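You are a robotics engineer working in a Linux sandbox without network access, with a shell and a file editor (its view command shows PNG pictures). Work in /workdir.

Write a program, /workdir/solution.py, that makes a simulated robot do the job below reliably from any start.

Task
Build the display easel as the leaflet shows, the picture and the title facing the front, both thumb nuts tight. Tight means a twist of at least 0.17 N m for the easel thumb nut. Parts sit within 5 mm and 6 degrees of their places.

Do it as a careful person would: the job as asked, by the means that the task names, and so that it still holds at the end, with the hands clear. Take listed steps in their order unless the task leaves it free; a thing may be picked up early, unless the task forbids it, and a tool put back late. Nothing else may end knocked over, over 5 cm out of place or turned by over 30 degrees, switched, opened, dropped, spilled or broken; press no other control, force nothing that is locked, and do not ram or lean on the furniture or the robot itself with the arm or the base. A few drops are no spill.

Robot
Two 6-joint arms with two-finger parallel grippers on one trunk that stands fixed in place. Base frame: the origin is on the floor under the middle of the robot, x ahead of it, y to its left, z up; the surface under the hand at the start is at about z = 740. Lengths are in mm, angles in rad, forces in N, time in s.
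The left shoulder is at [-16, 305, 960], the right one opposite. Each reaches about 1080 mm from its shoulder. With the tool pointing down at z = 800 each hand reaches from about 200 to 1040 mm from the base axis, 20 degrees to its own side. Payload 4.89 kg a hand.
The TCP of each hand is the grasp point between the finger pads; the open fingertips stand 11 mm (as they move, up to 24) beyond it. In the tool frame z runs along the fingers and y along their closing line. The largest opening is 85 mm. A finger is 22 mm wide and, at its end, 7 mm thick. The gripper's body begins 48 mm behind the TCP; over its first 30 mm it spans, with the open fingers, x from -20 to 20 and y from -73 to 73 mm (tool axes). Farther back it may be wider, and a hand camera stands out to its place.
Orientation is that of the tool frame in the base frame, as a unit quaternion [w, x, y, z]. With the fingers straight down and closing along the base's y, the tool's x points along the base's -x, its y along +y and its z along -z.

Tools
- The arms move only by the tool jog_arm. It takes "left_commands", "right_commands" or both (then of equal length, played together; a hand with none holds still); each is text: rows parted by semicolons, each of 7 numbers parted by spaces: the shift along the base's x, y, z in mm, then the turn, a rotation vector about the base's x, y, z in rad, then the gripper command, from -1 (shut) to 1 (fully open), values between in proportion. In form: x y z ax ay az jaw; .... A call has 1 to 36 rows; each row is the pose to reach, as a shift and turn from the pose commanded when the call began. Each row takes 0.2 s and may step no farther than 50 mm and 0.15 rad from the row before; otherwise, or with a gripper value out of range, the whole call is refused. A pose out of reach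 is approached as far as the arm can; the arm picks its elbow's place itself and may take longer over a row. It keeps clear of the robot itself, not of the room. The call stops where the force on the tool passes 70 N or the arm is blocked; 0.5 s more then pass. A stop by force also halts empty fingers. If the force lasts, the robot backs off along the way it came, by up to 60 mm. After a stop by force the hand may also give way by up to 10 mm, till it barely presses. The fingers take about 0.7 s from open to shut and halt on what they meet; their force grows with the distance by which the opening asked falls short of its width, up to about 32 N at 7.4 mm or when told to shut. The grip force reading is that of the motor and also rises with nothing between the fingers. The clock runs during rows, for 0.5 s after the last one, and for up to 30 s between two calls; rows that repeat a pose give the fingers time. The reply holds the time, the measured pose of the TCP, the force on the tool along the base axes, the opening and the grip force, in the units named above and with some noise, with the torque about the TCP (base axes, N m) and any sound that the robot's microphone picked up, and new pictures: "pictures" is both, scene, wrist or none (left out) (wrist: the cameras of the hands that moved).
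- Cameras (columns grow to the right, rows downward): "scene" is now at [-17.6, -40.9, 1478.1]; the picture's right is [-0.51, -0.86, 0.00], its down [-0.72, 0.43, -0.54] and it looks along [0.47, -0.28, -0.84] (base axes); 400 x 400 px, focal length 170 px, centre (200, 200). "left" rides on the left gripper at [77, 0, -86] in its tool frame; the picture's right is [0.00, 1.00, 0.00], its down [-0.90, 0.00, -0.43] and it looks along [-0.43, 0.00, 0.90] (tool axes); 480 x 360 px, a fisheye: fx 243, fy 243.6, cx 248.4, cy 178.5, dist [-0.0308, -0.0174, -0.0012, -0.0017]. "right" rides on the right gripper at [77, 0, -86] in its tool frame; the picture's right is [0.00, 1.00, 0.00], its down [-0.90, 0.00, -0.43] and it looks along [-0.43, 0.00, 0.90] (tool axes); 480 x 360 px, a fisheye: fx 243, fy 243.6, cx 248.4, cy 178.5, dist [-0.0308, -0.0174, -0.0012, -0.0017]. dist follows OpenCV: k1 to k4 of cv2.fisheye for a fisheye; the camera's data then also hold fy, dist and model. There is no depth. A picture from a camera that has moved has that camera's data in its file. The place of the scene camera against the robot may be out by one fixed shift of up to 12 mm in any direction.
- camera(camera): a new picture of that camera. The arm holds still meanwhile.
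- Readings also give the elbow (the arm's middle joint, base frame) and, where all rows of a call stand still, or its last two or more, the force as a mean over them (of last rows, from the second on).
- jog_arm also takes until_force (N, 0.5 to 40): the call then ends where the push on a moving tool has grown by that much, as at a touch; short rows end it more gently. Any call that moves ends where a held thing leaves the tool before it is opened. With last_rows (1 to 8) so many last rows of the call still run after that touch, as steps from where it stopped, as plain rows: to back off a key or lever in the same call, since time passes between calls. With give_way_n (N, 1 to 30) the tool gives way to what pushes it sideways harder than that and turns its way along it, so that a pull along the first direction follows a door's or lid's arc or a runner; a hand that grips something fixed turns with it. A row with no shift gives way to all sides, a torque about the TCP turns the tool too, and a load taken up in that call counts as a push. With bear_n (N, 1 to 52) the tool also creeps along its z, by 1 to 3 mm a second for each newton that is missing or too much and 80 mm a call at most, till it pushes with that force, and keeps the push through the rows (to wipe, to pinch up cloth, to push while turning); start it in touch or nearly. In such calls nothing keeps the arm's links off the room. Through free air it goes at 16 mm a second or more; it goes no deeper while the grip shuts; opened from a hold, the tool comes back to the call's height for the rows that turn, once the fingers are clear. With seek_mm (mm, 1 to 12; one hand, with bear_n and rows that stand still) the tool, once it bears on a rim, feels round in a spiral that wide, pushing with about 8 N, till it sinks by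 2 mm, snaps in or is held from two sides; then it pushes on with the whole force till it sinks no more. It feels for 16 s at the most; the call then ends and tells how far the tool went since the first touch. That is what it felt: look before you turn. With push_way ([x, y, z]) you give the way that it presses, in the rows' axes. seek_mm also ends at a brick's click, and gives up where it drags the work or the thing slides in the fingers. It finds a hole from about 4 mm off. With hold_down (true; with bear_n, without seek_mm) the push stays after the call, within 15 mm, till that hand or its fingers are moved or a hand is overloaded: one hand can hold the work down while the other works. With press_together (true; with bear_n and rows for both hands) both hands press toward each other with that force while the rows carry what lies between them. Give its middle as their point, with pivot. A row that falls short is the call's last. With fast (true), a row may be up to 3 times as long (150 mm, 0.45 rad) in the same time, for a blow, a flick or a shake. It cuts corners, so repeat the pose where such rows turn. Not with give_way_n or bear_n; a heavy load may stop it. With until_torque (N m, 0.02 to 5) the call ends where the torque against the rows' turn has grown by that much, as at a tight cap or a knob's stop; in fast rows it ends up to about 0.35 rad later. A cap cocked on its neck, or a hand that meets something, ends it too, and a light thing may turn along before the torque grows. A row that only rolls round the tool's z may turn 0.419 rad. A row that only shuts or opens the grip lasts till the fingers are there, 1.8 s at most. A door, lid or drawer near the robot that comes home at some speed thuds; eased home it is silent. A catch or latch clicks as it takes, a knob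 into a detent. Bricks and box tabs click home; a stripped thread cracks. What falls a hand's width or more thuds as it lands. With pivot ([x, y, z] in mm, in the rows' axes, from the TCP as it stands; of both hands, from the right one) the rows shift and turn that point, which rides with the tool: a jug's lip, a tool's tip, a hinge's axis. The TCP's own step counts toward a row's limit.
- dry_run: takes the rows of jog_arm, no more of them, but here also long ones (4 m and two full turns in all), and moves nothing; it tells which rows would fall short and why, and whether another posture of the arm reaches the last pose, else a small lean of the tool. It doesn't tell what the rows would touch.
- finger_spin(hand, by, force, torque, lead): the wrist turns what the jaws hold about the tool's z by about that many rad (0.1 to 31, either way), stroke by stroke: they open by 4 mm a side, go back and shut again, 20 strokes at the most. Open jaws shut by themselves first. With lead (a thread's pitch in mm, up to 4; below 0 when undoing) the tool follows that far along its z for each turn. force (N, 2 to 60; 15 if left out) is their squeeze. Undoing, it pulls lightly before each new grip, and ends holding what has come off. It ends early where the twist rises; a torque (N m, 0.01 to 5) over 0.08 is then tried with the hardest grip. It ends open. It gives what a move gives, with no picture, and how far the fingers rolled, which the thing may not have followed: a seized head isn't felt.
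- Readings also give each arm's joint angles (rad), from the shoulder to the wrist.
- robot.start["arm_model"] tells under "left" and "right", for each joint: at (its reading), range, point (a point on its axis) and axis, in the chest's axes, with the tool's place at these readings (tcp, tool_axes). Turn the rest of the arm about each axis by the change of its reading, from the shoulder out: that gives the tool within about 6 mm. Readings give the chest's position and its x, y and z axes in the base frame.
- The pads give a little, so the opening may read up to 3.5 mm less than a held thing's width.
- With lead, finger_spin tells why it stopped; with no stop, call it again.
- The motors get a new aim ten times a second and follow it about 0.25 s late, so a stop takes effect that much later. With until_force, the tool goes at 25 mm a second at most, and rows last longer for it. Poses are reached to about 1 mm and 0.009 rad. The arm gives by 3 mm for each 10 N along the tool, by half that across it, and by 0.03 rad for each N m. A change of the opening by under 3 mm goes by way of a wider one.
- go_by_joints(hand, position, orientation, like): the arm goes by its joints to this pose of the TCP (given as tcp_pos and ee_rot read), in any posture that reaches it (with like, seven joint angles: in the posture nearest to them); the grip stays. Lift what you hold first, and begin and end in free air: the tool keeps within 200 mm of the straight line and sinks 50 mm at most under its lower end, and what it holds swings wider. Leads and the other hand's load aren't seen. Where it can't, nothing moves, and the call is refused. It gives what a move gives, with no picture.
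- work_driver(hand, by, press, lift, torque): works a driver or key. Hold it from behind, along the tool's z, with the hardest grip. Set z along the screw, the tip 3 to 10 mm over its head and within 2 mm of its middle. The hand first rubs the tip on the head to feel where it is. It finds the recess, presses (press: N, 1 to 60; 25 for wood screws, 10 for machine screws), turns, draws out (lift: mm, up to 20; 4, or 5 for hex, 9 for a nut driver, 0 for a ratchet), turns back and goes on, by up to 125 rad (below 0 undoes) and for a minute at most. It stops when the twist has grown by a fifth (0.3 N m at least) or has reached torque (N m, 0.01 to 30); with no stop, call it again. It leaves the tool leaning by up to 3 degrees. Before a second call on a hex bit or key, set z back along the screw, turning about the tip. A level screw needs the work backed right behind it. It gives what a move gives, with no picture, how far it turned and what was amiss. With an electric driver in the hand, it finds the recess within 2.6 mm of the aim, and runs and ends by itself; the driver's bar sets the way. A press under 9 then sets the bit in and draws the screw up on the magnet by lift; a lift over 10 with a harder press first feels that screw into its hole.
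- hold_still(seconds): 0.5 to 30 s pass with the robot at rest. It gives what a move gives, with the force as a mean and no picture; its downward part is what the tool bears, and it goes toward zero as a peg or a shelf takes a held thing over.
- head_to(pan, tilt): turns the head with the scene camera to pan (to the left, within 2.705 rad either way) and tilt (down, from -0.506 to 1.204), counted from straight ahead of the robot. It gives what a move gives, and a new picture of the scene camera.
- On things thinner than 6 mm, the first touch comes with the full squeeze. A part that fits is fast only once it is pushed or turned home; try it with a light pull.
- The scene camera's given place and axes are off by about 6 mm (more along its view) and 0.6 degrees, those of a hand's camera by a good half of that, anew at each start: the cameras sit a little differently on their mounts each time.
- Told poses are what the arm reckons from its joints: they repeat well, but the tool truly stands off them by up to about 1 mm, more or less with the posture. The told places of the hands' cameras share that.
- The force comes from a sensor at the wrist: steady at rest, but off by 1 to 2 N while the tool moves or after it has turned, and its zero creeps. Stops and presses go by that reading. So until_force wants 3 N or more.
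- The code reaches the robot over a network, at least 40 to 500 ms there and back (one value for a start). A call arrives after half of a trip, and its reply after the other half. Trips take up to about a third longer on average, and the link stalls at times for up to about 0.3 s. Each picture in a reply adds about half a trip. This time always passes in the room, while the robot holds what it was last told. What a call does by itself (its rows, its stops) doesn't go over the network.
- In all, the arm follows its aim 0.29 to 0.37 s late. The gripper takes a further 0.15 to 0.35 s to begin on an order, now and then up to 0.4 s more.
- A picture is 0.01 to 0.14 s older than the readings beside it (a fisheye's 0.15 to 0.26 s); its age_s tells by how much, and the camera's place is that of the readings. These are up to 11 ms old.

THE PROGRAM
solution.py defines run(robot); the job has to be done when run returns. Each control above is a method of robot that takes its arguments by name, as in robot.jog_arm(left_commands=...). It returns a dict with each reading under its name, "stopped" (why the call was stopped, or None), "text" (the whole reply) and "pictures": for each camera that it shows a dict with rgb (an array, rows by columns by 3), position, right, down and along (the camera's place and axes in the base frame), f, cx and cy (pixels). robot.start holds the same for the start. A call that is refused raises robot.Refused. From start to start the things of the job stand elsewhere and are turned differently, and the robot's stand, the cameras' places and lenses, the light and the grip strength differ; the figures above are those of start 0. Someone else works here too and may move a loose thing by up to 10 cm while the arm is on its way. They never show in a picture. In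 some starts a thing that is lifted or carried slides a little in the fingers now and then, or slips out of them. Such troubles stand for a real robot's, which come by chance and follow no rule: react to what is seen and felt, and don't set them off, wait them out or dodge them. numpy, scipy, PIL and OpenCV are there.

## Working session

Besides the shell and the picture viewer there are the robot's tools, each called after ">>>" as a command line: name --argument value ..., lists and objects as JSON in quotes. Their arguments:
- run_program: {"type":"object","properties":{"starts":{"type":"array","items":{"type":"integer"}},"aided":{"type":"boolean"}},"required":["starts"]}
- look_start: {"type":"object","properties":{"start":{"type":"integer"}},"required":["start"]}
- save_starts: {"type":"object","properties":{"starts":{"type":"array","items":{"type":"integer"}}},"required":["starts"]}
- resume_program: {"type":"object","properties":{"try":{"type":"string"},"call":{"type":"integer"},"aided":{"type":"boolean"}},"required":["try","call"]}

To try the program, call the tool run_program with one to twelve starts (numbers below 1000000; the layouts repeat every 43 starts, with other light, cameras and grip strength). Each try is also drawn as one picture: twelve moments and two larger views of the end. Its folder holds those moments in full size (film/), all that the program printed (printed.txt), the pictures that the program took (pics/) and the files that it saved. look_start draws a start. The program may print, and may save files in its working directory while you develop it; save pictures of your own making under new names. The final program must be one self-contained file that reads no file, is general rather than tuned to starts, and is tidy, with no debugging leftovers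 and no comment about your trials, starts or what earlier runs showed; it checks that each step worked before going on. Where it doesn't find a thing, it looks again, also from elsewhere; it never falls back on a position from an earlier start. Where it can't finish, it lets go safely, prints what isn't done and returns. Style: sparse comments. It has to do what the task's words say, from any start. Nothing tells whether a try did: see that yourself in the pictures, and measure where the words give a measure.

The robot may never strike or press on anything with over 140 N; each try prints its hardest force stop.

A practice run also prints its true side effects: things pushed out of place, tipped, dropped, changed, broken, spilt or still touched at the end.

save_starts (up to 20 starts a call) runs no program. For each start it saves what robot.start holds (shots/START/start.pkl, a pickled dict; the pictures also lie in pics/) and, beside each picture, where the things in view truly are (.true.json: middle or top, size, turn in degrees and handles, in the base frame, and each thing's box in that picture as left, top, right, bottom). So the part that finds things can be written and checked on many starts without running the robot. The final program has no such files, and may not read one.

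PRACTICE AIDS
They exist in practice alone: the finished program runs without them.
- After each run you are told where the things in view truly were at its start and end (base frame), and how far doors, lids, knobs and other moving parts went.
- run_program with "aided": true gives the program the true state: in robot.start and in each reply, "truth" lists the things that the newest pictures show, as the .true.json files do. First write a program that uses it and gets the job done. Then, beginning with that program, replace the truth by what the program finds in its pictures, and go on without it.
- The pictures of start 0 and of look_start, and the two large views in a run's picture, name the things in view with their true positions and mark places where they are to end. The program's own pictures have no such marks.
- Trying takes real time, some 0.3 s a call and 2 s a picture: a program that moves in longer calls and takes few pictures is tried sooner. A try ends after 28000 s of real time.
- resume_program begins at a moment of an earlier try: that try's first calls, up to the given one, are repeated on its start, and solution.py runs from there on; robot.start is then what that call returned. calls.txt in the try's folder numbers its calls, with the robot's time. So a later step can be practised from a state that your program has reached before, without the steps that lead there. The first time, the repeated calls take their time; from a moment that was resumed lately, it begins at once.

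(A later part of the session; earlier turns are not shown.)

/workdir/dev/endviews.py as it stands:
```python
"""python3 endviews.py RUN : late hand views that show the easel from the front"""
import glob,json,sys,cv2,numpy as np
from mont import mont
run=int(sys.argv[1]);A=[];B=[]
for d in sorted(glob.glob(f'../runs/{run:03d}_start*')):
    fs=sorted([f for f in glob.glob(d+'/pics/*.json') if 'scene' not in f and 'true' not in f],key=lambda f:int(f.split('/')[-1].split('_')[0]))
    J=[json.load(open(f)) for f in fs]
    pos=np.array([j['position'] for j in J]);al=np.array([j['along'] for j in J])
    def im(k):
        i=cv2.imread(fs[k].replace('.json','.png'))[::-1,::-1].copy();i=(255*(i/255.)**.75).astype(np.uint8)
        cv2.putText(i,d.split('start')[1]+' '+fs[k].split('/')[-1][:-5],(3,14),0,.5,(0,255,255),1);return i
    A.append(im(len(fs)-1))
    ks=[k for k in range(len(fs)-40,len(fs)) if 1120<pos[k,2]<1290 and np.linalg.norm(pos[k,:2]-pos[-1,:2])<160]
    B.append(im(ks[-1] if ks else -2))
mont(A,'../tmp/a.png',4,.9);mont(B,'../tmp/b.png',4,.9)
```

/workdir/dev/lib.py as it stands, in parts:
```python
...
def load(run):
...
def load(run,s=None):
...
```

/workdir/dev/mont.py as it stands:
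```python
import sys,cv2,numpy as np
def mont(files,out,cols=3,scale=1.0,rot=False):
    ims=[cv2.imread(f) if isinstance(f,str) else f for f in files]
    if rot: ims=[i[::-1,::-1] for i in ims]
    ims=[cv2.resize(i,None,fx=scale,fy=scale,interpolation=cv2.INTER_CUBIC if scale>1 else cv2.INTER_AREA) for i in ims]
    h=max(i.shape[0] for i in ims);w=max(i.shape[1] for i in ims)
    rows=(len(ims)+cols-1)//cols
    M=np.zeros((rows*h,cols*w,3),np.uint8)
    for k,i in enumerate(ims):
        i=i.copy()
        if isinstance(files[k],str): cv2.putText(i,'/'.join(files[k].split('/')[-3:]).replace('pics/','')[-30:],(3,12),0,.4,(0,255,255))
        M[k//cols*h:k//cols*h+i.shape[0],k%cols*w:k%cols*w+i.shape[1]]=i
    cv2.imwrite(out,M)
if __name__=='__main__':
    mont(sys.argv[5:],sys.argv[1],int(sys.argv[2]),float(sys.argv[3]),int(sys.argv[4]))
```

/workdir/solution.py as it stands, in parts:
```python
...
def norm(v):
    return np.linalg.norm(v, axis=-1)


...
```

>>> run_program --starts '[225,226,227,228,234,236,237,242,255,256,257,262]'

```text
start 225: the program ran to its end; ended at 1244 s after 321 calls; force stops 0; side effects: none; picture: runs/034_start225/film.png
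truly, at the start (base frame, mm): weighted easel plinth middle [683.0, 64.0, 755.0], turned -39.0 degrees; easel post middle [519.0, 154.0, 748.0], turned -45.0 degrees; tusk peg middle [310.0, 116.0, 745.0], turned 145.0 degrees; thick washer middle [420.0, 130.0, 743.0], turned 174.0 degrees; easel post middle [535.0, 241.0, 748.0], turned -44.0 degrees; tusk peg middle [544.0, 68.0, 745.0], turned 56.0 degrees; thick washer middle [425.0, -7.0, 743.0], turned -31.0 degrees; wide picture ledge middle [771.0, -81.0, 748.0], turned 43.0 degrees; display picture middle [473.0, 319.0, 796.0], turned 30.0 degrees; clamp bar middle [813.0, -129.0, 748.0], turned 48.0 degrees; head rail middle [938.0, -129.0, 746.0], turned 47.0 degrees; sloped title block middle [522.0, 24.0, 750.0], turned -54.0 degrees; easel thumb nut middle [541.0, -130.0, 747.0], turned 135.0 degrees; easel thumb nut middle [613.0, -35.0, 747.0], turned 56.0 degrees; grooved picture block middle [473.0, 319.0, 749.0], turned 30.0 degrees; easel leaflet middle [850.0, 200.0, 873.0], turned -45.0 degrees
truly, at the end (base frame, mm): weighted easel plinth middle [683.0, 64.0, 755.0], turned -39.0 degrees; easel post middle [757.0, 17.0, 864.0], turned -40.0 degrees; tusk peg middle [755.0, 14.0, 797.0], turned -39.0 degrees; thick washer middle [757.0, 17.0, 970.0], turned -179.0 degrees; easel post middle [620.0, 127.0, 864.0], turned -41.0 degrees; tusk peg middle [618.0, 124.0, 797.0], turned -39.0 degrees; wide picture ledge middle [689.0, 72.0, 810.0], turned 141.0 degrees; display picture middle [688.0, 73.0, 862.0], turned -38.0 degrees; clamp bar middle [689.0, 72.0, 914.0], turned -39.0 degrees; head rail middle [689.0, 71.0, 961.0], turned -38.0 degrees; sloped title block middle [659.0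, 36.0, 776.0], turned -39.0 degrees; easel thumb nut middle [757.0, 18.0, 980.0], turned 67.0 degrees
left peg: the hand met something on its way down
right thumb nut: bears a twist of 0.25 N m
left thumb nut: bears a twist of 0.36 N m
The easel is built.

start 226: the program ran to its end; ended at 1284 s after 352 calls; force stops 0; side effects: none; picture: runs/034_start226/film.png
truly, at the start (base frame, mm): weighted easel plinth middle [579.0, -310.0, 755.0], turned -77.0 degrees; easel post middle [542.0, -144.0, 748.0], turned -84.0 degrees; tusk peg middle [376.0, -234.0, 745.0], turned -16.0 degrees; thick washer middle [339.0, -368.0, 743.0], turned -49.0 degrees; easel post middle [539.0, -95.0, 748.0], turned -90.0 degrees; tusk peg middle [363.0, -30.0, 745.0], turned -67.0 degrees; thick washer middle [453.0, -373.0, 743.0], turned 69.0 degrees; wide picture ledge middle [505.0, -488.0, 748.0], turned 2.0 degrees; display picture middle [489.0, -22.0, 796.0], turned 20.0 degrees; clamp bar middle [593.0, -554.0, 748.0], turned 3.0 degrees; head rail middle [622.0, -634.0, 746.0], turned -9.0 degrees; sloped title block middle [467.0, -300.0, 750.0], turned -89.0 degrees; easel thumb nut middle [409.0, -348.0, 747.0], turned 93.0 degrees; easel thumb nut middle [399.0, -416.0, 747.0], turned 68.0 degrees; grooved picture block middle [489.0, -22.0, 749.0], turned 20.0 degrees; easel leaflet middle [790.0, -305.0, 873.0], turned -89.0 degrees
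truly, at the end (base frame, mm): weighted easel plinth middle [579.0, -310.0, 755.0], turned -77.0 degrees; easel post middle [609.0, -394.0, 864.0], turned -79.0 degrees; tusk peg middle [567.0, -224.0, 797.0], turned -78.0 degrees; thick washer middle [569.0, -223.0, 970.0], turned -40.0 degrees; easel post middle [570.0, -223.0, 864.0], turned -79.0 degrees; tusk peg middle [605.0, -395.0, 797.0], turned -79.0 degrees; wide picture ledge middle [589.0, -308.0, 810.0], turned -77.0 degrees; display picture middle [588.0, -309.0, 862.0], turned -77.0 degrees; clamp bar middle [589.0, -308.0, 914.0], turned -77.0 degrees; head rail middle [588.0, -309.0, 961.0], turned -77.0 degrees; sloped title block middle [544.0, -319.0, 776.0], turned -78.0 degrees; easel thumb nut middle [609.0, -394.0, 980.0], turned 67.0 degrees; easel thumb nut middle [570.0, -223.0, 980.0], turned 91.0 degrees
right post: the fingers missed the post
right thumb nut: bears a twist of 0.30 N m
left thumb nut: bears a twist of 0.26 N m
The easel is built.

start 227: the program ran to its end; ended at 1277 s after 356 calls; force stops 0; side effects: none; picture: runs/034_start227/film.png
truly, at the start (base frame, mm): weighted easel plinth middle [552.0, -373.0, 755.0], turned -81.0 degrees; easel post middle [504.0, -194.0, 748.0], turned -84.0 degrees; tusk peg middle [393.0, -266.0, 745.0], turned -28.0 degrees; thick washer middle [318.0, -566.0, 743.0], turned -28.0 degrees; easel post middle [492.0, -139.0, 748.0], turned -95.0 degrees; tusk peg middle [311.0, -341.0, 745.0], turned -12.0 degrees; thick washer middle [305.0, -397.0, 743.0], turned -157.0 degrees; wide picture ledge middle [497.0, -538.0, 748.0], turned -2.0 degrees; display picture middle [488.0, -51.0, 796.0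], turned -27.0 degrees; clamp bar middle [549.0, -633.0, 748.0], turned 7.0 degrees; head rail middle [425.0, -710.0, 746.0], turned 8.0 degrees; sloped title block middle [411.0, -341.0, 750.0], turned -118.0 degrees; easel thumb nut middle [340.0, -448.0, 747.0], turned -81.0 degrees; easel thumb nut middle [387.0, -432.0, 747.0], turned 96.0 degrees; grooved picture block middle [488.0, -51.0, 749.0], turned -27.0 degrees; easel leaflet middle [747.0, -330.0, 873.0], turned -91.0 degrees
truly, at the end (base frame, mm): weighted easel plinth middle [552.0, -373.0, 755.0], turned -81.0 degrees; easel post middle [576.0, -458.0, 864.0], turned -82.0 degrees; tusk peg middle [573.0, -458.0, 797.0], turned -82.0 degrees; easel post middle [548.0, -284.0, 864.0], turned -83.0 degrees; tusk peg middle [544.0, -285.0, 797.0], turned -81.0 degrees; thick washer middle [547.0, -285.0, 970.0], turned -90.0 degrees; wide picture ledge middle [561.0, -371.0, 810.0], turned 99.0 degrees; display picture middle [561.0, -371.0, 862.0], turned -81.0 degrees; clamp bar middle [562.0, -371.0, 914.0], turned -81.0 degrees; head rail middle [560.0, -370.0, 961.0], turned -81.0 degrees; sloped title block middle [516.0, -378.0, 776.0], turned -81.0 degrees; easel thumb nut middle [548.0, -285.0, 980.0], turned -68.0 degrees; easel thumb nut middle [576.0, -458.0, 980.0], turned 64.0 degrees
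left post: the fingers missed the post
right thumb nut: bears a twist of 0.27 N m
left thumb nut: bears a twist of 0.25 N m
The easel is built.

start 228: the program ran to its end; ended at 1094 s after 274 calls; force stops 0; side effects: none; picture: runs/034_start228/film.png
truly, at the start (base frame, mm): weighted easel plinth middle [643.0, -441.0, 755.0], turned 92.0 degrees; easel post middle [576.0, -249.0, 748.0], turned -92.0 degrees; tusk peg middle [508.0, -362.0, 745.0], turned 47.0 degrees; thick washer middle [414.0, -357.0, 743.0], turned -93.0 degrees; easel post middle [558.0, -185.0, 748.0], turned -97.0 degrees; tusk peg middle [436.0, -612.0, 745.0], turned -53.0 degrees; thick washer middle [443.0, -464.0, 743.0], turned 1.0 degrees; wide picture ledge middle [601.0, -613.0, 748.0], turned 1.0 degrees; display picture middle [462.0, -115.0, 796.0], turned -9.0 degrees; clamp bar middle [590.0, -671.0, 748.0], turned 0.0 degrees; head rail middle [534.0, -753.0, 746.0], turned 2.0 degrees; sloped title block middle [521.0, -442.0, 750.0], turned -60.0 degrees; easel thumb nut middle [385.0, -457.0, 747.0], turned 107.0 degrees; easel thumb nut middle [522.0, -541.0, 747.0], turned 0.0 degrees; grooved picture block middle [462.0, -115.0, 749.0], turned -9.0 degrees
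truly, at the end (base frame, mm): weighted easel plinth middle [642.0, -440.0, 755.0], turned -108.0 degrees; easel post middle [625.0, -527.0, 864.0], turned -110.0 degrees; tusk peg middle [676.0, -358.0, 797.0], turned -108.0 degrees; thick washer middle [679.0, -359.0, 970.0], turned -112.0 degrees; easel post middle [679.0, -359.0, 864.0], turned -110.0 degrees; tusk peg middle [621.0, -526.0, 797.0], turned -109.0 degrees; thick washer middle [624.0, -527.0, 970.0], turned 12.0 degrees; wide picture ledge middle [651.0, -443.0, 810.0], turned 72.0 degrees; display picture middle [652.0, -443.0, 862.0], turned -108.0 degrees; clamp bar middle [651.0, -443.0, 914.0], turned 72.0 degrees; head rail middle [652.0, -444.0, 961.0], turned 72.0 degrees; sloped title block middle [608.0, -429.0, 776.0], turned -108.0 degrees; easel thumb nut middle [625.0, -527.0, 980.0], turned 94.0 degrees; easel thumb nut middle [679.0, -359.0, 980.0], turned -46.0 degrees
head rail: the head rail is not as it was
right thumb nut: bears a twist of 0.28 N m
left thumb nut: bears a twist of 0.30 N m
The easel is built.

start 234: the program ran to its end; ended at 1372 s after 347 calls; force stops 0; side effects: none; picture: runs/034_start234/film.png
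truly, at the start (base frame, mm): weighted easel plinth middle [669.0, 101.0, 755.0], turned 130.0 degrees; easel post middle [536.0, 203.0, 748.0], turned -48.0 degrees; tusk peg middle [630.0, -116.0, 745.0], turned 173.0 degrees; thick washer middle [389.0, 95.0, 743.0], turned 92.0 degrees; easel post middle [507.0, 249.0, 748.0], turned -48.0 degrees; tusk peg middle [558.0, 2.0, 745.0], turned 33.0 degrees; thick washer middle [485.0, 52.0, 743.0], turned -62.0 degrees; wide picture ledge middle [775.0, -38.0, 748.0], turned -136.0 degrees; display picture middle [385.0, 242.0, 796.0], turned 42.0 degrees; clamp bar middle [811.0, -181.0, 748.0], turned 57.0 degrees; head rail middle [906.0, -179.0, 746.0], turned -135.0 degrees; sloped title block middle [618.0, 18.0, 750.0], turned -40.0 degrees; easel thumb nut middle [587.0, -61.0, 747.0], turned 119.0 degrees; easel thumb nut middle [670.0, -35.0, 747.0], turned 127.0 degrees; grooved picture block middle [385.0, 242.0, 749.0], turned 42.0 degrees; easel leaflet middle [867.0, 261.0, 873.0], turned -44.0 degrees
truly, at the end (base frame, mm): weighted easel plinth middle [670.0, 102.0, 755.0], turned -30.0 degrees; easel post middle [599.0, 154.0, 864.0], turned -32.0 degrees; tusk peg middle [597.0, 151.0, 797.0], turned -30.0 degrees; thick washer middle [600.0, 153.0, 970.0], turned 105.0 degrees; easel post middle [751.0, 67.0, 864.0], turned -31.0 degrees; tusk peg middle [750.0, 64.0, 797.0], turned -31.0 degrees; thick washer middle [751.0, 66.0, 970.0], turned -52.0 degrees; wide picture ledge middle [675.0, 110.0, 810.0], turned -30.0 degrees; display picture middle [675.0, 110.0, 862.0], turned -30.0 degrees; clamp bar middle [675.0, 111.0, 914.0], turned -30.0 degrees; head rail middle [675.0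, 110.0, 961.0], turned 151.0 degrees; sloped title block middle [652.0, 70.0, 776.0], turned -30.0 degrees; easel thumb nut middle [751.0, 67.0, 980.0], turned 145.0 degrees; easel thumb nut middle [599.0, 154.0, 980.0], turned -176.0 degrees
right peg: the right peg did not sit right
clamp bar: the clamp bar is not as it was
right thumb nut: the thumb nut slipped out of the fingers
right thumb nut: bears a twist of 0.29 N m
left thumb nut: bears a twist of 0.25 N m
top of the frame: it stood 2.7 mm off its place
The easel is built.

start 236: the program ran to its end; ended at 1340 s after 331 calls; force stops 0; side effects: none; picture: runs/034_start236/film.png
truly, at the start (base frame, mm): weighted easel plinth middle [633.0, -321.0, 755.0], turned 70.0 degrees; easel post middle [540.0, -137.0, 748.0], turned -91.0 degrees; tusk peg middle [384.0, -89.0, 745.0], turned -12.0 degrees; thick washer middle [387.0, -171.0, 743.0], turned 121.0 degrees; easel post middle [596.0, -92.0, 748.0], turned -86.0 degrees; tusk peg middle [399.0, -528.0, 745.0], turned 158.0 degrees; thick washer middle [457.0, -481.0, 743.0], turned -50.0 degrees; wide picture ledge middle [601.0, -503.0, 748.0], turned -1.0 degrees; display picture middle [685.0, -20.0, 796.0], turned 1.0 degrees; clamp bar middle [567.0, -579.0, 748.0], turned 3.0 degrees; head rail middle [544.0, -628.0, 746.0], turned 1.0 degrees; sloped title block middle [481.0, -301.0, 750.0], turned -86.0 degrees; easel thumb nut middle [493.0, -375.0, 747.0], turned -111.0 degrees; easel thumb nut middle [456.0, -428.0, 747.0], turned 73.0 degrees; grooved picture block middle [685.0, -20.0, 749.0], turned 1.0 degrees; easel leaflet middle [837.0, -331.0, 873.0], turned -90.0 degrees
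truly, at the end (base frame, mm): weighted easel plinth middle [633.0, -321.0, 755.0], turned -69.0 degrees; easel post middle [674.0, -400.0, 864.0], turned -71.0 degrees; tusk peg middle [670.0, -401.0, 797.0], turned -70.0 degrees; thick washer middle [673.0, -400.0, 970.0], turned 112.0 degrees; easel post middle [612.0, -235.0, 864.0], turned -72.0 degrees; tusk peg middle [609.0, -236.0, 797.0], turned -70.0 degrees; thick washer middle [612.0, -235.0, 970.0], turned 32.0 degrees; wide picture ledge middle [642.0, -318.0, 810.0], turned -69.0 degrees; display picture middle [643.0, -317.0, 862.0], turned -70.0 degrees; clamp bar middle [643.0, -317.0, 914.0], turned -70.0 degrees; head rail middle [642.0, -318.0, 961.0], turned -69.0 degrees; sloped title block middle [600.0, -334.0, 776.0], turned -70.0 degrees; easel thumb nut middle [612.0, -235.0, 980.0], turned -97.0 degrees; easel thumb nut middle [674.0, -400.0, 980.0], turned 49.0 degrees
left post: the fingers missed the post
left post: the post slipped out of the fingers
right thumb nut: bears a twist of 0.31 N m
left thumb nut: bears a twist of 0.28 N m
The easel is built.

start 237: the program ran to its end; ended at 1289 s after 315 calls; force stops 0; side effects: none; picture: runs/034_start237/film.png
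truly, at the start (base frame, mm): weighted easel plinth middle [620.0, -264.0, 755.0], turned 90.0 degrees; easel post middle [580.0, -87.0, 748.0], turned -91.0 degrees; tusk peg middle [745.0, 77.0, 745.0], turned -50.0 degrees; thick washer middle [416.0, -128.0, 743.0], turned -15.0 degrees; easel post middle [589.0, -45.0, 748.0], turned -90.0 degrees; tusk peg middle [411.0, -36.0, 745.0], turned -155.0 degrees; thick washer middle [441.0, -176.0, 743.0], turned -7.0 degrees; wide picture ledge middle [554.0, -438.0, 748.0], turned -6.0 degrees; display picture middle [586.0, 8.0, 796.0], turned -1.0 degrees; clamp bar middle [564.0, -504.0, 748.0], turned -2.0 degrees; head rail middle [492.0, -597.0, 746.0], turned -3.0 degrees; sloped title block middle [489.0, -261.0, 750.0], turned -104.0 degrees; easel thumb nut middle [500.0, -328.0, 747.0], turned 68.0 degrees; easel thumb nut middle [429.0, -319.0, 747.0], turned 118.0 degrees; grooved picture block middle [586.0, 8.0, 749.0], turned -1.0 degrees
truly, at the end (base frame, mm): weighted easel plinth middle [620.0, -264.0, 755.0], turned -110.0 degrees; easel post middle [599.0, -350.0, 864.0], turned -111.0 degrees; tusk peg middle [657.0, -184.0, 797.0], turned -111.0 degrees; easel post middle [660.0, -185.0, 864.0], turned -113.0 degrees; tusk peg middle [596.0, -349.0, 797.0], turned -111.0 degrees; thick washer middle [660.0, -185.0, 970.0], turned -58.0 degrees; wide picture ledge middle [630.0, -268.0, 810.0], turned 69.0 degrees; display picture middle [630.0, -267.0, 862.0], turned -110.0 degrees; clamp bar middle [629.0, -268.0, 914.0], turned 70.0 degrees; head rail middle [629.0, -268.0, 961.0], turned 70.0 degrees; sloped title block middle [587.0, -251.0, 776.0], turned -110.0 degrees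; easel thumb nut middle [660.0, -185.0, 980.0], turned 43.0 degrees; easel thumb nut middle [599.0, -350.0, 980.0], turned 55.0 degrees
right thumb nut: bears a twist of 0.26 N m
left thumb nut: bears a twist of 0.28 N m
The easel is built.

start 242: the program ran to its end; ended at 1405 s after 386 calls; force stops 0; side effects: none; picture: runs/034_start242/film.png
truly, at the start (base frame, mm): weighted easel plinth middle [677.0, 163.0, 755.0], turned -53.0 degrees; easel post middle [519.0, 243.0, 748.0], turned -45.0 degrees; tusk peg middle [419.0, 128.0, 745.0], turned -154.0 degrees; thick washer middle [548.0, 138.0, 743.0], turned -66.0 degrees; easel post middle [485.0, 285.0, 748.0], turned -41.0 degrees; tusk peg middle [513.0, 16.0, 745.0], turned 150.0 degrees; thick washer middle [529.0, -38.0, 743.0], turned 122.0 degrees; wide picture ledge middle [749.0, -20.0, 748.0], turned -134.0 degrees; display picture middle [377.0, 284.0, 796.0], turned 61.0 degrees; clamp bar middle [895.0, 30.0, 748.0], turned 44.0 degrees; head rail middle [896.0, -59.0, 746.0], turned 55.0 degrees; sloped title block middle [588.0, 83.0, 750.0], turned -64.0 degrees; easel thumb nut middle [595.0, -87.0, 747.0], turned -32.0 degrees; easel thumb nut middle [598.0, -19.0, 747.0], turned 85.0 degrees; grooved picture block middle [377.0, 284.0, 749.0], turned 61.0 degrees; easel leaflet middle [806.0, 312.0, 873.0], turned -48.0 degrees
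truly, at the end (base frame, mm): weighted easel plinth middle [677.0, 163.0, 755.0], turned -53.0 degrees; easel post middle [632.0, 239.0, 864.0], turned 125.0 degrees; tusk peg middle [629.0, 237.0, 797.0], turned -54.0 degrees; thick washer middle [738.0, 99.0, 970.0], turned -14.0 degrees; easel post middle [739.0, 99.0, 864.0], turned -54.0 degrees; tusk peg middle [736.0, 97.0, 797.0], turned -54.0 degrees; thick washer middle [632.0, 238.0, 970.0], turned -165.0 degrees; wide picture ledge middle [685.0, 169.0, 810.0], turned -53.0 degrees; display picture middle [685.0, 168.0, 862.0], turned -53.0 degrees; clamp bar middle [685.0, 169.0, 914.0], turned -53.0 degrees; head rail middle [684.0, 169.0, 961.0], turned -53.0 degrees; sloped title block middle [649.0, 141.0, 776.0], turned -53.0 degrees; easel thumb nut middle [632.0, 239.0, 980.0], turned 43.0 degrees; easel thumb nut middle [739.0, 99.0, 980.0], turned 103.0 degrees
left post: the post slipped out of the fingers
left peg: the peg slipped out of the fingers
right thumb nut: bears a twist of 0.25 N m
left thumb nut: the thumb nut slipped out of the fingers
left thumb nut: bears a twist of 0.27 N m
The easel is built.

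start 255: the program ran to its end; ended at 1106 s after 333 calls; force stops 0; side effects: none; picture: runs/034_start255/film.png
truly, at the start (base frame, mm): weighted easel plinth middle [659.0, -19.0, 755.0], turned -43.0 degrees; easel post middle [497.0, 95.0, 748.0], turned -44.0 degrees; tusk peg middle [367.0, 119.0, 745.0], turned -6.0 degrees; thick washer middle [488.0, 31.0, 743.0], turned -125.0 degrees; easel post middle [469.0, 128.0, 748.0], turned -46.0 degrees; tusk peg middle [778.0, 4.0, 745.0], turned 15.0 degrees; thick washer middle [430.0, 163.0, 743.0], turned -14.0 degrees; wide picture ledge middle [734.0, -215.0, 748.0], turned 46.0 degrees; display picture middle [525.0, 274.0, 796.0], turned 51.0 degrees; clamp bar middle [753.0, -291.0, 748.0], turned -136.0 degrees; head rail middle [855.0, -274.0, 746.0], turned 51.0 degrees; sloped title block middle [566.0, -109.0, 750.0], turned -18.0 degrees; easel thumb nut middle [498.0, -146.0, 747.0], turned -180.0 degrees; easel thumb nut middle [595.0, -181.0, 747.0], turned 119.0 degrees; grooved picture block middle [525.0, 274.0, 749.0], turned 51.0 degrees; easel leaflet middle [819.0, 162.0, 873.0], turned -45.0 degrees
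truly, at the end (base frame, mm): weighted easel plinth middle [659.0, -19.0, 755.0], turned -43.0 degrees; easel post middle [729.0, -72.0, 864.0], turned -45.0 degrees; tusk peg middle [599.0, 46.0, 797.0], turned -44.0 degrees; thick washer middle [729.0, -72.0, 970.0], turned -123.0 degrees; easel post middle [602.0, 48.0, 864.0], turned -45.0 degrees; tusk peg middle [727.0, -75.0, 797.0], turned -44.0 degrees; thick washer middle [601.0, 48.0, 970.0], turned -21.0 degrees; wide picture ledge middle [665.0, -12.0, 810.0], turned -43.0 degrees; display picture middle [665.0, -11.0, 862.0], turned -43.0 degrees; clamp bar middle [665.0, -12.0, 914.0], turned 137.0 degrees; head rail middle [665.0, -12.0, 961.0], turned -44.0 degrees; sloped title block middle [634.0, -46.0, 776.0], turned -43.0 degrees; easel thumb nut middle [729.0, -72.0, 980.0], turned 167.0 degrees; easel thumb nut middle [602.0, 48.0, 980.0], turned 139.0 degrees
right thumb nut: bears a twist of 0.22 N m
right thumb nut: the right thumb nut does not get tight
right thumb nut: bears a twist of 0.26 N m
left thumb nut: bears a twist of 0.25 N m
top of the frame: it stood 2.5 mm off its place
The easel is built.

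start 256: the program ran to its end; ended at 1136 s after 302 calls; force stops 0; side effects: none; picture: runs/034_start256/film.png
truly, at the start (base frame, mm): weighted easel plinth middle [661.0, 127.0, 755.0], turned -40.0 degrees; easel post middle [503.0, 197.0, 748.0], turned -44.0 degrees; tusk peg middle [460.0, 78.0, 745.0], turned -112.0 degrees; thick washer middle [616.0, -128.0, 743.0], turned -178.0 degrees; easel post middle [489.0, 264.0, 748.0], turned -50.0 degrees; tusk peg middle [488.0, -26.0, 745.0], turned 18.0 degrees; thick washer middle [728.0, 207.0, 743.0], turned 28.0 degrees; wide picture ledge middle [749.0, -22.0, 748.0], turned 41.0 degrees; display picture middle [491.0, 408.0, 796.0], turned 66.0 degrees; clamp bar middle [839.0, -31.0, 748.0], turned 45.0 degrees; head rail middle [921.0, -60.0, 746.0], turned 42.0 degrees; sloped title block middle [530.0, 90.0, 750.0], turned -55.0 degrees; easel thumb nut middle [565.0, -35.0, 747.0], turned 80.0 degrees; easel thumb nut middle [644.0, 5.0, 747.0], turned 62.0 degrees; easel leaflet middle [824.0, 308.0, 873.0], turned -45.0 degrees; grooved picture block middle [491.0, 408.0, 749.0], turned 66.0 degrees
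truly, at the end (base frame, mm): weighted easel plinth middle [661.0, 127.0, 755.0], turned -40.0 degrees; easel post middle [734.0, 78.0, 864.0], turned -42.0 degrees; tusk peg middle [598.0, 189.0, 797.0], turned -41.0 degrees; thick washer middle [734.0, 78.0, 970.0], turned -144.0 degrees; easel post middle [600.0, 191.0, 864.0], turned -42.0 degrees; tusk peg middle [732.0, 75.0, 797.0], turned -41.0 degrees; thick washer middle [600.0, 190.0, 970.0], turned 69.0 degrees; wide picture ledge middle [667.0, 134.0, 810.0], turned 140.0 degrees; display picture middle [666.0, 134.0, 862.0], turned -40.0 degrees; clamp bar middle [667.0, 134.0, 914.0], turned -40.0 degrees; head rail middle [666.0, 134.0, 961.0], turned -40.0 degrees; sloped title block middle [638.0, 99.0, 776.0], turned -40.0 degrees; easel thumb nut middle [734.0, 78.0, 980.0], turned 82.0 degrees
right thumb nut: bears a twist of 0.25 N m
left thumb nut: bears a twist of 0.28 N m
The easel is built.

start 257: the program ran to its end; ended at 1238 s after 397 calls; force stops 0; side effects: none; picture: runs/034_start257/film.png
truly, at the start (base frame, mm): weighted easel plinth middle [634.0, -317.0, 755.0], turned -107.0 degrees; easel post middle [560.0, -143.0, 748.0], turned -93.0 degrees; tusk peg middle [434.0, -232.0, 745.0], turned 25.0 degrees; thick washer middle [465.0, -27.0, 743.0], turned -48.0 degrees; easel post middle [522.0, -89.0, 748.0], turned -83.0 degrees; tusk peg middle [506.0, -215.0, 745.0], turned -90.0 degrees; thick washer middle [430.0, -287.0, 743.0], turned -10.0 degrees; wide picture ledge middle [593.0, -512.0, 748.0], turned -4.0 degrees; display picture middle [572.0, -14.0, 796.0], turned -6.0 degrees; clamp bar middle [593.0, -580.0, 748.0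], turned -2.0 degrees; head rail middle [592.0, -655.0, 746.0], turned -6.0 degrees; sloped title block middle [481.0, -333.0, 750.0], turned -81.0 degrees; easel thumb nut middle [412.0, -490.0, 747.0], turned -48.0 degrees; easel thumb nut middle [424.0, -382.0, 747.0], turned 118.0 degrees; grooved picture block middle [572.0, -14.0, 749.0], turned -6.0 degrees
truly, at the end (base frame, mm): weighted easel plinth middle [634.0, -317.0, 755.0], turned -107.0 degrees; easel post middle [618.0, -404.0, 864.0], turned -108.0 degrees; tusk peg middle [666.0, -235.0, 797.0], turned -107.0 degrees; thick washer middle [669.0, -236.0, 970.0], turned -93.0 degrees; easel post middle [670.0, -236.0, 864.0], turned -109.0 degrees; tusk peg middle [615.0, -403.0, 797.0], turned -107.0 degrees; thick washer middle [617.0, -404.0, 970.0], turned -27.0 degrees; wide picture ledge middle [644.0, -320.0, 810.0], turned 73.0 degrees; display picture middle [643.0, -320.0, 862.0], turned -107.0 degrees; clamp bar middle [644.0, -320.0, 914.0], turned 73.0 degrees; head rail middle [644.0, -320.0, 961.0], turned 73.0 degrees; sloped title block middle [600.0, -306.0, 776.0], turned -107.0 degrees; easel thumb nut middle [670.0, -236.0, 980.0], turned -78.0 degrees; easel thumb nut middle [618.0, -404.0, 980.0], turned 110.0 degrees
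right thumb nut: bears a twist of 0.16 N m
right thumb nut: the right thumb nut does not get tight
right thumb nut: bears a twist of 0.21 N m
left thumb nut: bears a twist of 0.18 N m
left thumb nut: the left thumb nut does not get tight
left thumb nut: bears a twist of 0.24 N m
The easel is built.

start 262: the program ran to its end; ended at 1592 s after 455 calls; force stops 0; side effects: none; picture: runs/034_start262/film.png
truly, at the start (base frame, mm): weighted easel plinth middle [526.0, -344.0, 755.0], turned 77.0 degrees; easel post middle [496.0, -179.0, 748.0], turned -91.0 degrees; tusk peg middle [404.0, -299.0, 745.0], turned 26.0 degrees; thick washer middle [309.0, -344.0, 743.0], turned 112.0 degrees; easel post middle [489.0, -145.0, 748.0], turned -90.0 degrees; tusk peg middle [344.0, -530.0, 745.0], turned 3.0 degrees; thick washer middle [307.0, -259.0, 743.0], turned -136.0 degrees; wide picture ledge middle [484.0, -540.0, 748.0], turned 0.0 degrees; display picture middle [404.0, -82.0, 796.0], turned -19.0 degrees; clamp bar middle [386.0, -614.0, 748.0], turned -172.0 degrees; head rail middle [640.0, -651.0, 746.0], turned 169.0 degrees; sloped title block middle [418.0, -395.0, 750.0], turned -97.0 degrees; easel thumb nut middle [328.0, -465.0, 747.0], turned 104.0 degrees; easel thumb nut middle [314.0, -421.0, 747.0], turned 83.0 degrees; grooved picture block middle [404.0, -82.0, 749.0], turned -19.0 degrees; easel leaflet middle [727.0, -325.0, 873.0], turned -90.0 degrees
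truly, at the end (base frame, mm): weighted easel plinth middle [541.0, -332.0, 755.0], turned -89.0 degrees; easel post middle [553.0, -420.0, 864.0], turned -90.0 degrees; thick washer middle [548.0, -245.0, 970.0], turned 114.0 degrees; easel post middle [548.0, -244.0, 864.0], turned -90.0 degrees; wide picture ledge middle [551.0, -332.0, 810.0], turned -89.0 degrees; display picture middle [550.0, -332.0, 862.0], turned -89.0 degrees; clamp bar middle [550.0, -332.0, 914.0], turned 92.0 degrees; head rail middle [550.0, -331.0, 961.0], turned 92.0 degrees; sloped title block middle [504.0, -334.0, 776.0], turned -88.0 degrees; easel thumb nut middle [553.0, -420.0, 980.0], turned 98.0 degrees; easel thumb nut middle [548.0, -245.0, 980.0], turned 94.0 degrees
right post: the post met something before it was down
right post: the fingers missed the peg
left peg: the fingers missed the peg
right thumb nut: bears a twist of 0.25 N m
left thumb nut: bears a twist of 0.25 N m
The easel is built.
```

```bash
cd /workdir; cmp solution.py tmp/final_c.py && echo same; cd dev; python3 endviews.py 34; ls -la /workdir/tmp/a.png /workdir/tmp/b.png; wc /workdir/solution.py
```

```text
same
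-rw-r--r-- 1 agent agent 2457330 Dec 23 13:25 /workdir/tmp/a.png
-rw-r--r-- 1 agent agent 2680464 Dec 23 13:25 /workdir/tmp/b.png
  2269  14738 110788 /workdir/solution.py
```

View /workdir/tmp/a.png

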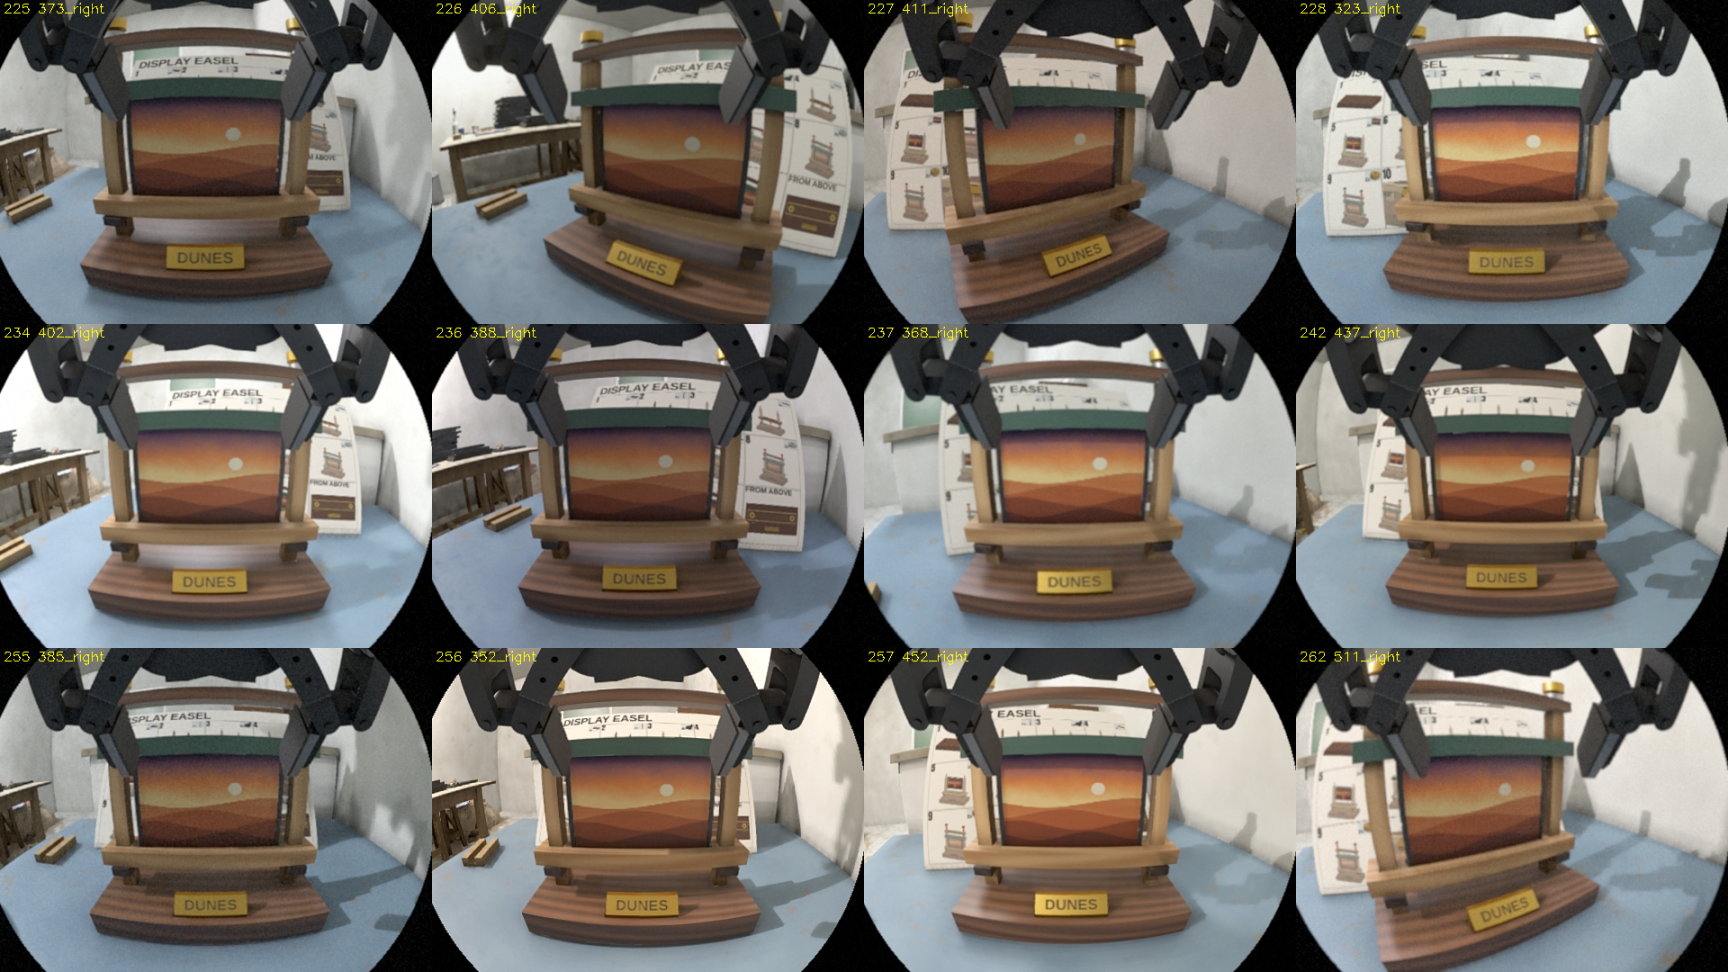

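View /workdir/tmp/b.png

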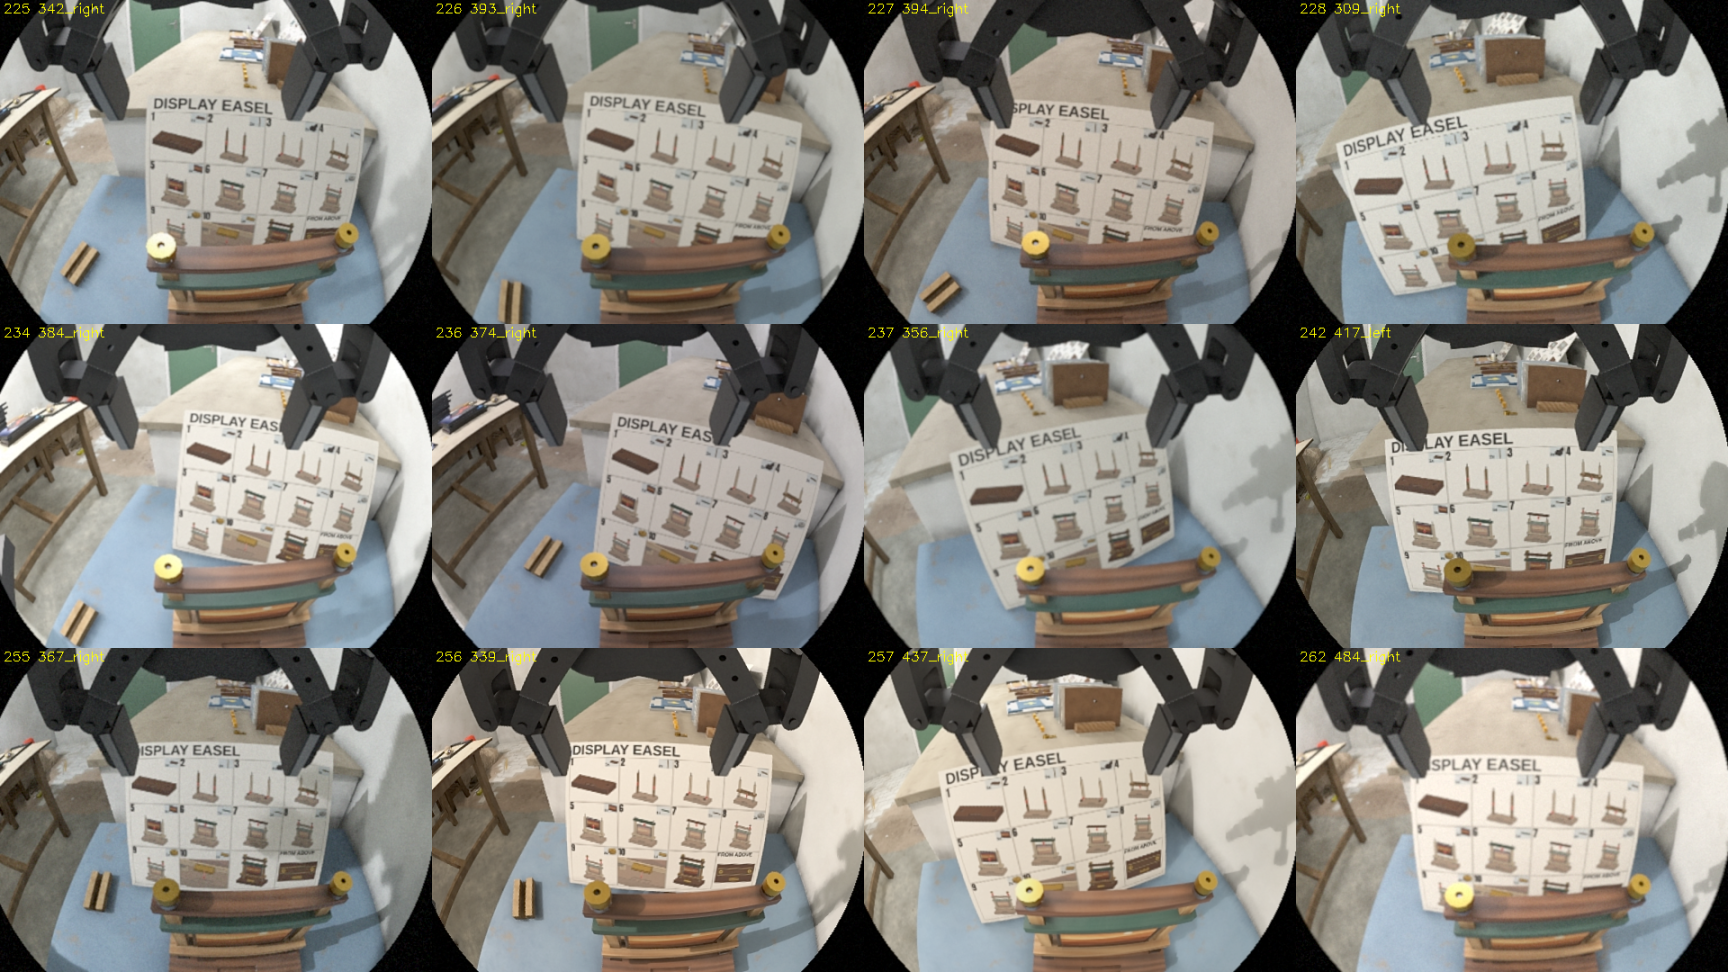

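```bash
cd /workdir; cat dev/endviews.py; ls -d */ ; ls -d $(find . -maxdepth 3 -type d -name '*034*') | head -20
```

```text
"""python3 endviews.py RUN : late hand views that show the easel from the front"""
import glob,json,sys,cv2,numpy as np
from mont import mont
run=int(sys.argv[1]);A=[];B=[]
for d in sorted(glob.glob(f'../runs/{run:03d}_start*')):
    fs=sorted([f for f in glob.glob(d+'/pics/*.json') if 'scene' not in f and 'true' not in f],key=lambda f:int(f.split('/')[-1].split('_')[0]))
    J=[json.load(open(f)) for f in fs]
    pos=np.array([j['position'] for j in J]);al=np.array([j['along'] for j in J])
    def im(k):
        i=cv2.imread(fs[k].replace('.json','.png'))[::-1,::-1].copy();i=(255*(i/255.)**.75).astype(np.uint8)
        cv2.putText(i,d.split('start')[1]+' '+fs[k].split('/')[-1][:-5],(3,14),0,.5,(0,255,255),1);return i
    A.append(im(len(fs)-1))
    ks=[k for k in range(len(fs)-40,len(fs)) if 1120<pos[k,2]<1290 and np.linalg.norm(pos[k,:2]-pos[-1,:2])<160]
    B.append(im(ks[-1] if ks else -2))
mont(A,'../tmp/a.png',4,.9);mont(B,'../tmp/b.png',4,.9)
dev/
pics/
runs/
shots/
src/
start0/
tmp/
./runs/034_start225
./runs/034_start226
./runs/034_start227
./runs/034_start228
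./runs/034_start234
./runs/034_start236
./runs/034_start237
./runs/034_start242
./runs/034_start255
./runs/034_start256
./runs/034_start257
./runs/034_start262
./tmp/src034
```

```bash
cd /workdir; for d in runs/034_start*; do echo "== $d"; cat $d/printed.txt | cut -c1-200; done; ls runs/034_start225 runs/034_start225/film
```

```text
== runs/034_start225
left peg: the hand met something on its way down
right thumb nut: bears a twist of 0.25 N m
left thumb nut: bears a twist of 0.36 N m
The easel is built.
== runs/034_start226
right post: the fingers missed the post
right thumb nut: bears a twist of 0.30 N m
left thumb nut: bears a twist of 0.26 N m
The easel is built.
== runs/034_start227
left post: the fingers missed the post
right thumb nut: bears a twist of 0.27 N m
left thumb nut: bears a twist of 0.25 N m
The easel is built.
== runs/034_start228
head rail: the head rail is not as it was
right thumb nut: bears a twist of 0.28 N m
left thumb nut: bears a twist of 0.30 N m
The easel is built.
== runs/034_start234
right peg: the right peg did not sit right
clamp bar: the clamp bar is not as it was
right thumb nut: the thumb nut slipped out of the fingers
right thumb nut: bears a twist of 0.29 N m
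left thumb nut: bears a twist of 0.25 N m
top of the frame: it stood 2.7 mm off its place
The easel is built.
== runs/034_start236
left post: the fingers missed the post
left post: the post slipped out of the fingers
right thumb nut: bears a twist of 0.31 N m
left thumb nut: bears a twist of 0.28 N m
The easel is built.
== runs/034_start237
right thumb nut: bears a twist of 0.26 N m
left thumb nut: bears a twist of 0.28 N m
The easel is built.
== runs/034_start242
left post: the post slipped out of the fingers
left peg: the peg slipped out of the fingers
right thumb nut: bears a twist of 0.25 N m
left thumb nut: the thumb nut slipped out of the fingers
left thumb nut: bears a twist of 0.27 N m
The easel is built.
== runs/034_start255
right thumb nut: bears a twist of 0.22 N m
right thumb nut: the right thumb nut does not get tight
right thumb nut: bears a twist of 0.26 N m
left thumb nut: bears a twist of 0.25 N m
top of the frame: it stood 2.5 mm off its place
The easel is built.
== runs/034_start256
right thumb nut: bears a twist of 0.25 N m
left thumb nut: bears a twist of 0.28 N m
The easel is built.
== runs/034_start257
right thumb nut: bears a twist of 0.16 N m
right thumb nut: the right thumb nut does not get tight
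right thumb nut: bears a twist of 0.21 N m
left thumb nut: bears a twist of 0.18 N m
left thumb nut: the left thumb nut does not get tight
left thumb nut: bears a twist of 0.24 N m
The easel is built.
== runs/034_start262
right post: the post met something before it was down
right post: the fingers missed the peg
left peg: the fingers missed the peg
right thumb nut: bears a twist of 0.25 N m
left thumb nut: bears a twist of 0.25 N m
The easel is built.
runs/034_start225:
calls.txt
film
film.png
pics
printed.txt
solution.py

runs/034_start225/film:
00_0s.png
01_54s.png
02_87s.png
03_134s.png
04_195s.png
05_278s.png
06_346s.png
07_495s.png
08_692s.png
09_942s.png
10_1068s.png
11_1244s.png
```

```bash
cd /workdir/dev; cat > nutzoom.py <<'E'
import glob,json,sys,cv2,numpy as np
run=int(sys.argv[1]);rows=[]
for d in sorted(glob.glob(f'../runs/{run:03d}_start*')):
    fs=sorted([f for f in glob.glob(d+'/pics/*.json') if 'scene' not in f and 'true' not in f],key=lambda f:int(f.split('/')[-1].split('_')[0]))
    J=[json.load(open(f)) for f in fs]
    pos=np.array([j['position'] for j in J])
    ks=[k for k in range(len(fs)-40,len(fs)) if 1120<pos[k,2]<1290 and np.linalg.norm(pos[k,:2]-pos[-1,:2])<160]
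    i=cv2.imread(fs[ks[-1]].replace('.json','.png'))[::-1,::-1].copy();i=(255*(i/255.)**.7).astype(np.uint8)
    h=cv2.cvtColor(i,cv2.COLOR_BGR2HSV)
    m=((h[...,0]>19)&(h[...,0]<34)&(h[...,1]>90)).astype(np.uint8);m[:240]=0;m[300:]=0;m[:,150:]=m[:,150:];m[:,:150]=0
    m=cv2.morphologyEx(m,cv2.MORPH_OPEN,np.ones((5,5),np.uint8))
    n,l,st,c=cv2.connectedComponentsWithStats(m)
    L=[k for k in range(1,n) if c[k,0]<215];R=[k for k in range(1,n) if c[k,0]>365]
    t=[]
    for S,df in((L,(182,272)),(R,(383,262))):
        x,y=(c[max(S,key=lambda k:st[k,4])] if S else np.array(df)).astype(int)
        t.append(cv2.resize(i[y-20:y+32,x-26:x+26],None,fx=5,fy=5,interpolation=cv2.INTER_CUBIC))
    t=np.hstack(t);cv2.putText(t,d.split('start')[1],(3,18),0,.6,(0,0,255),2);rows.append(t)
cv2.imwrite('../tmp/c.png',np.vstack([np.hstack(rows[k:k+3]) for k in range(0,12,3)]))
E
python3 nutzoom.py 34; cmp ../runs/034_start225/solution.py ../solution.py && echo same-as-run
```

```text
same-as-run
```

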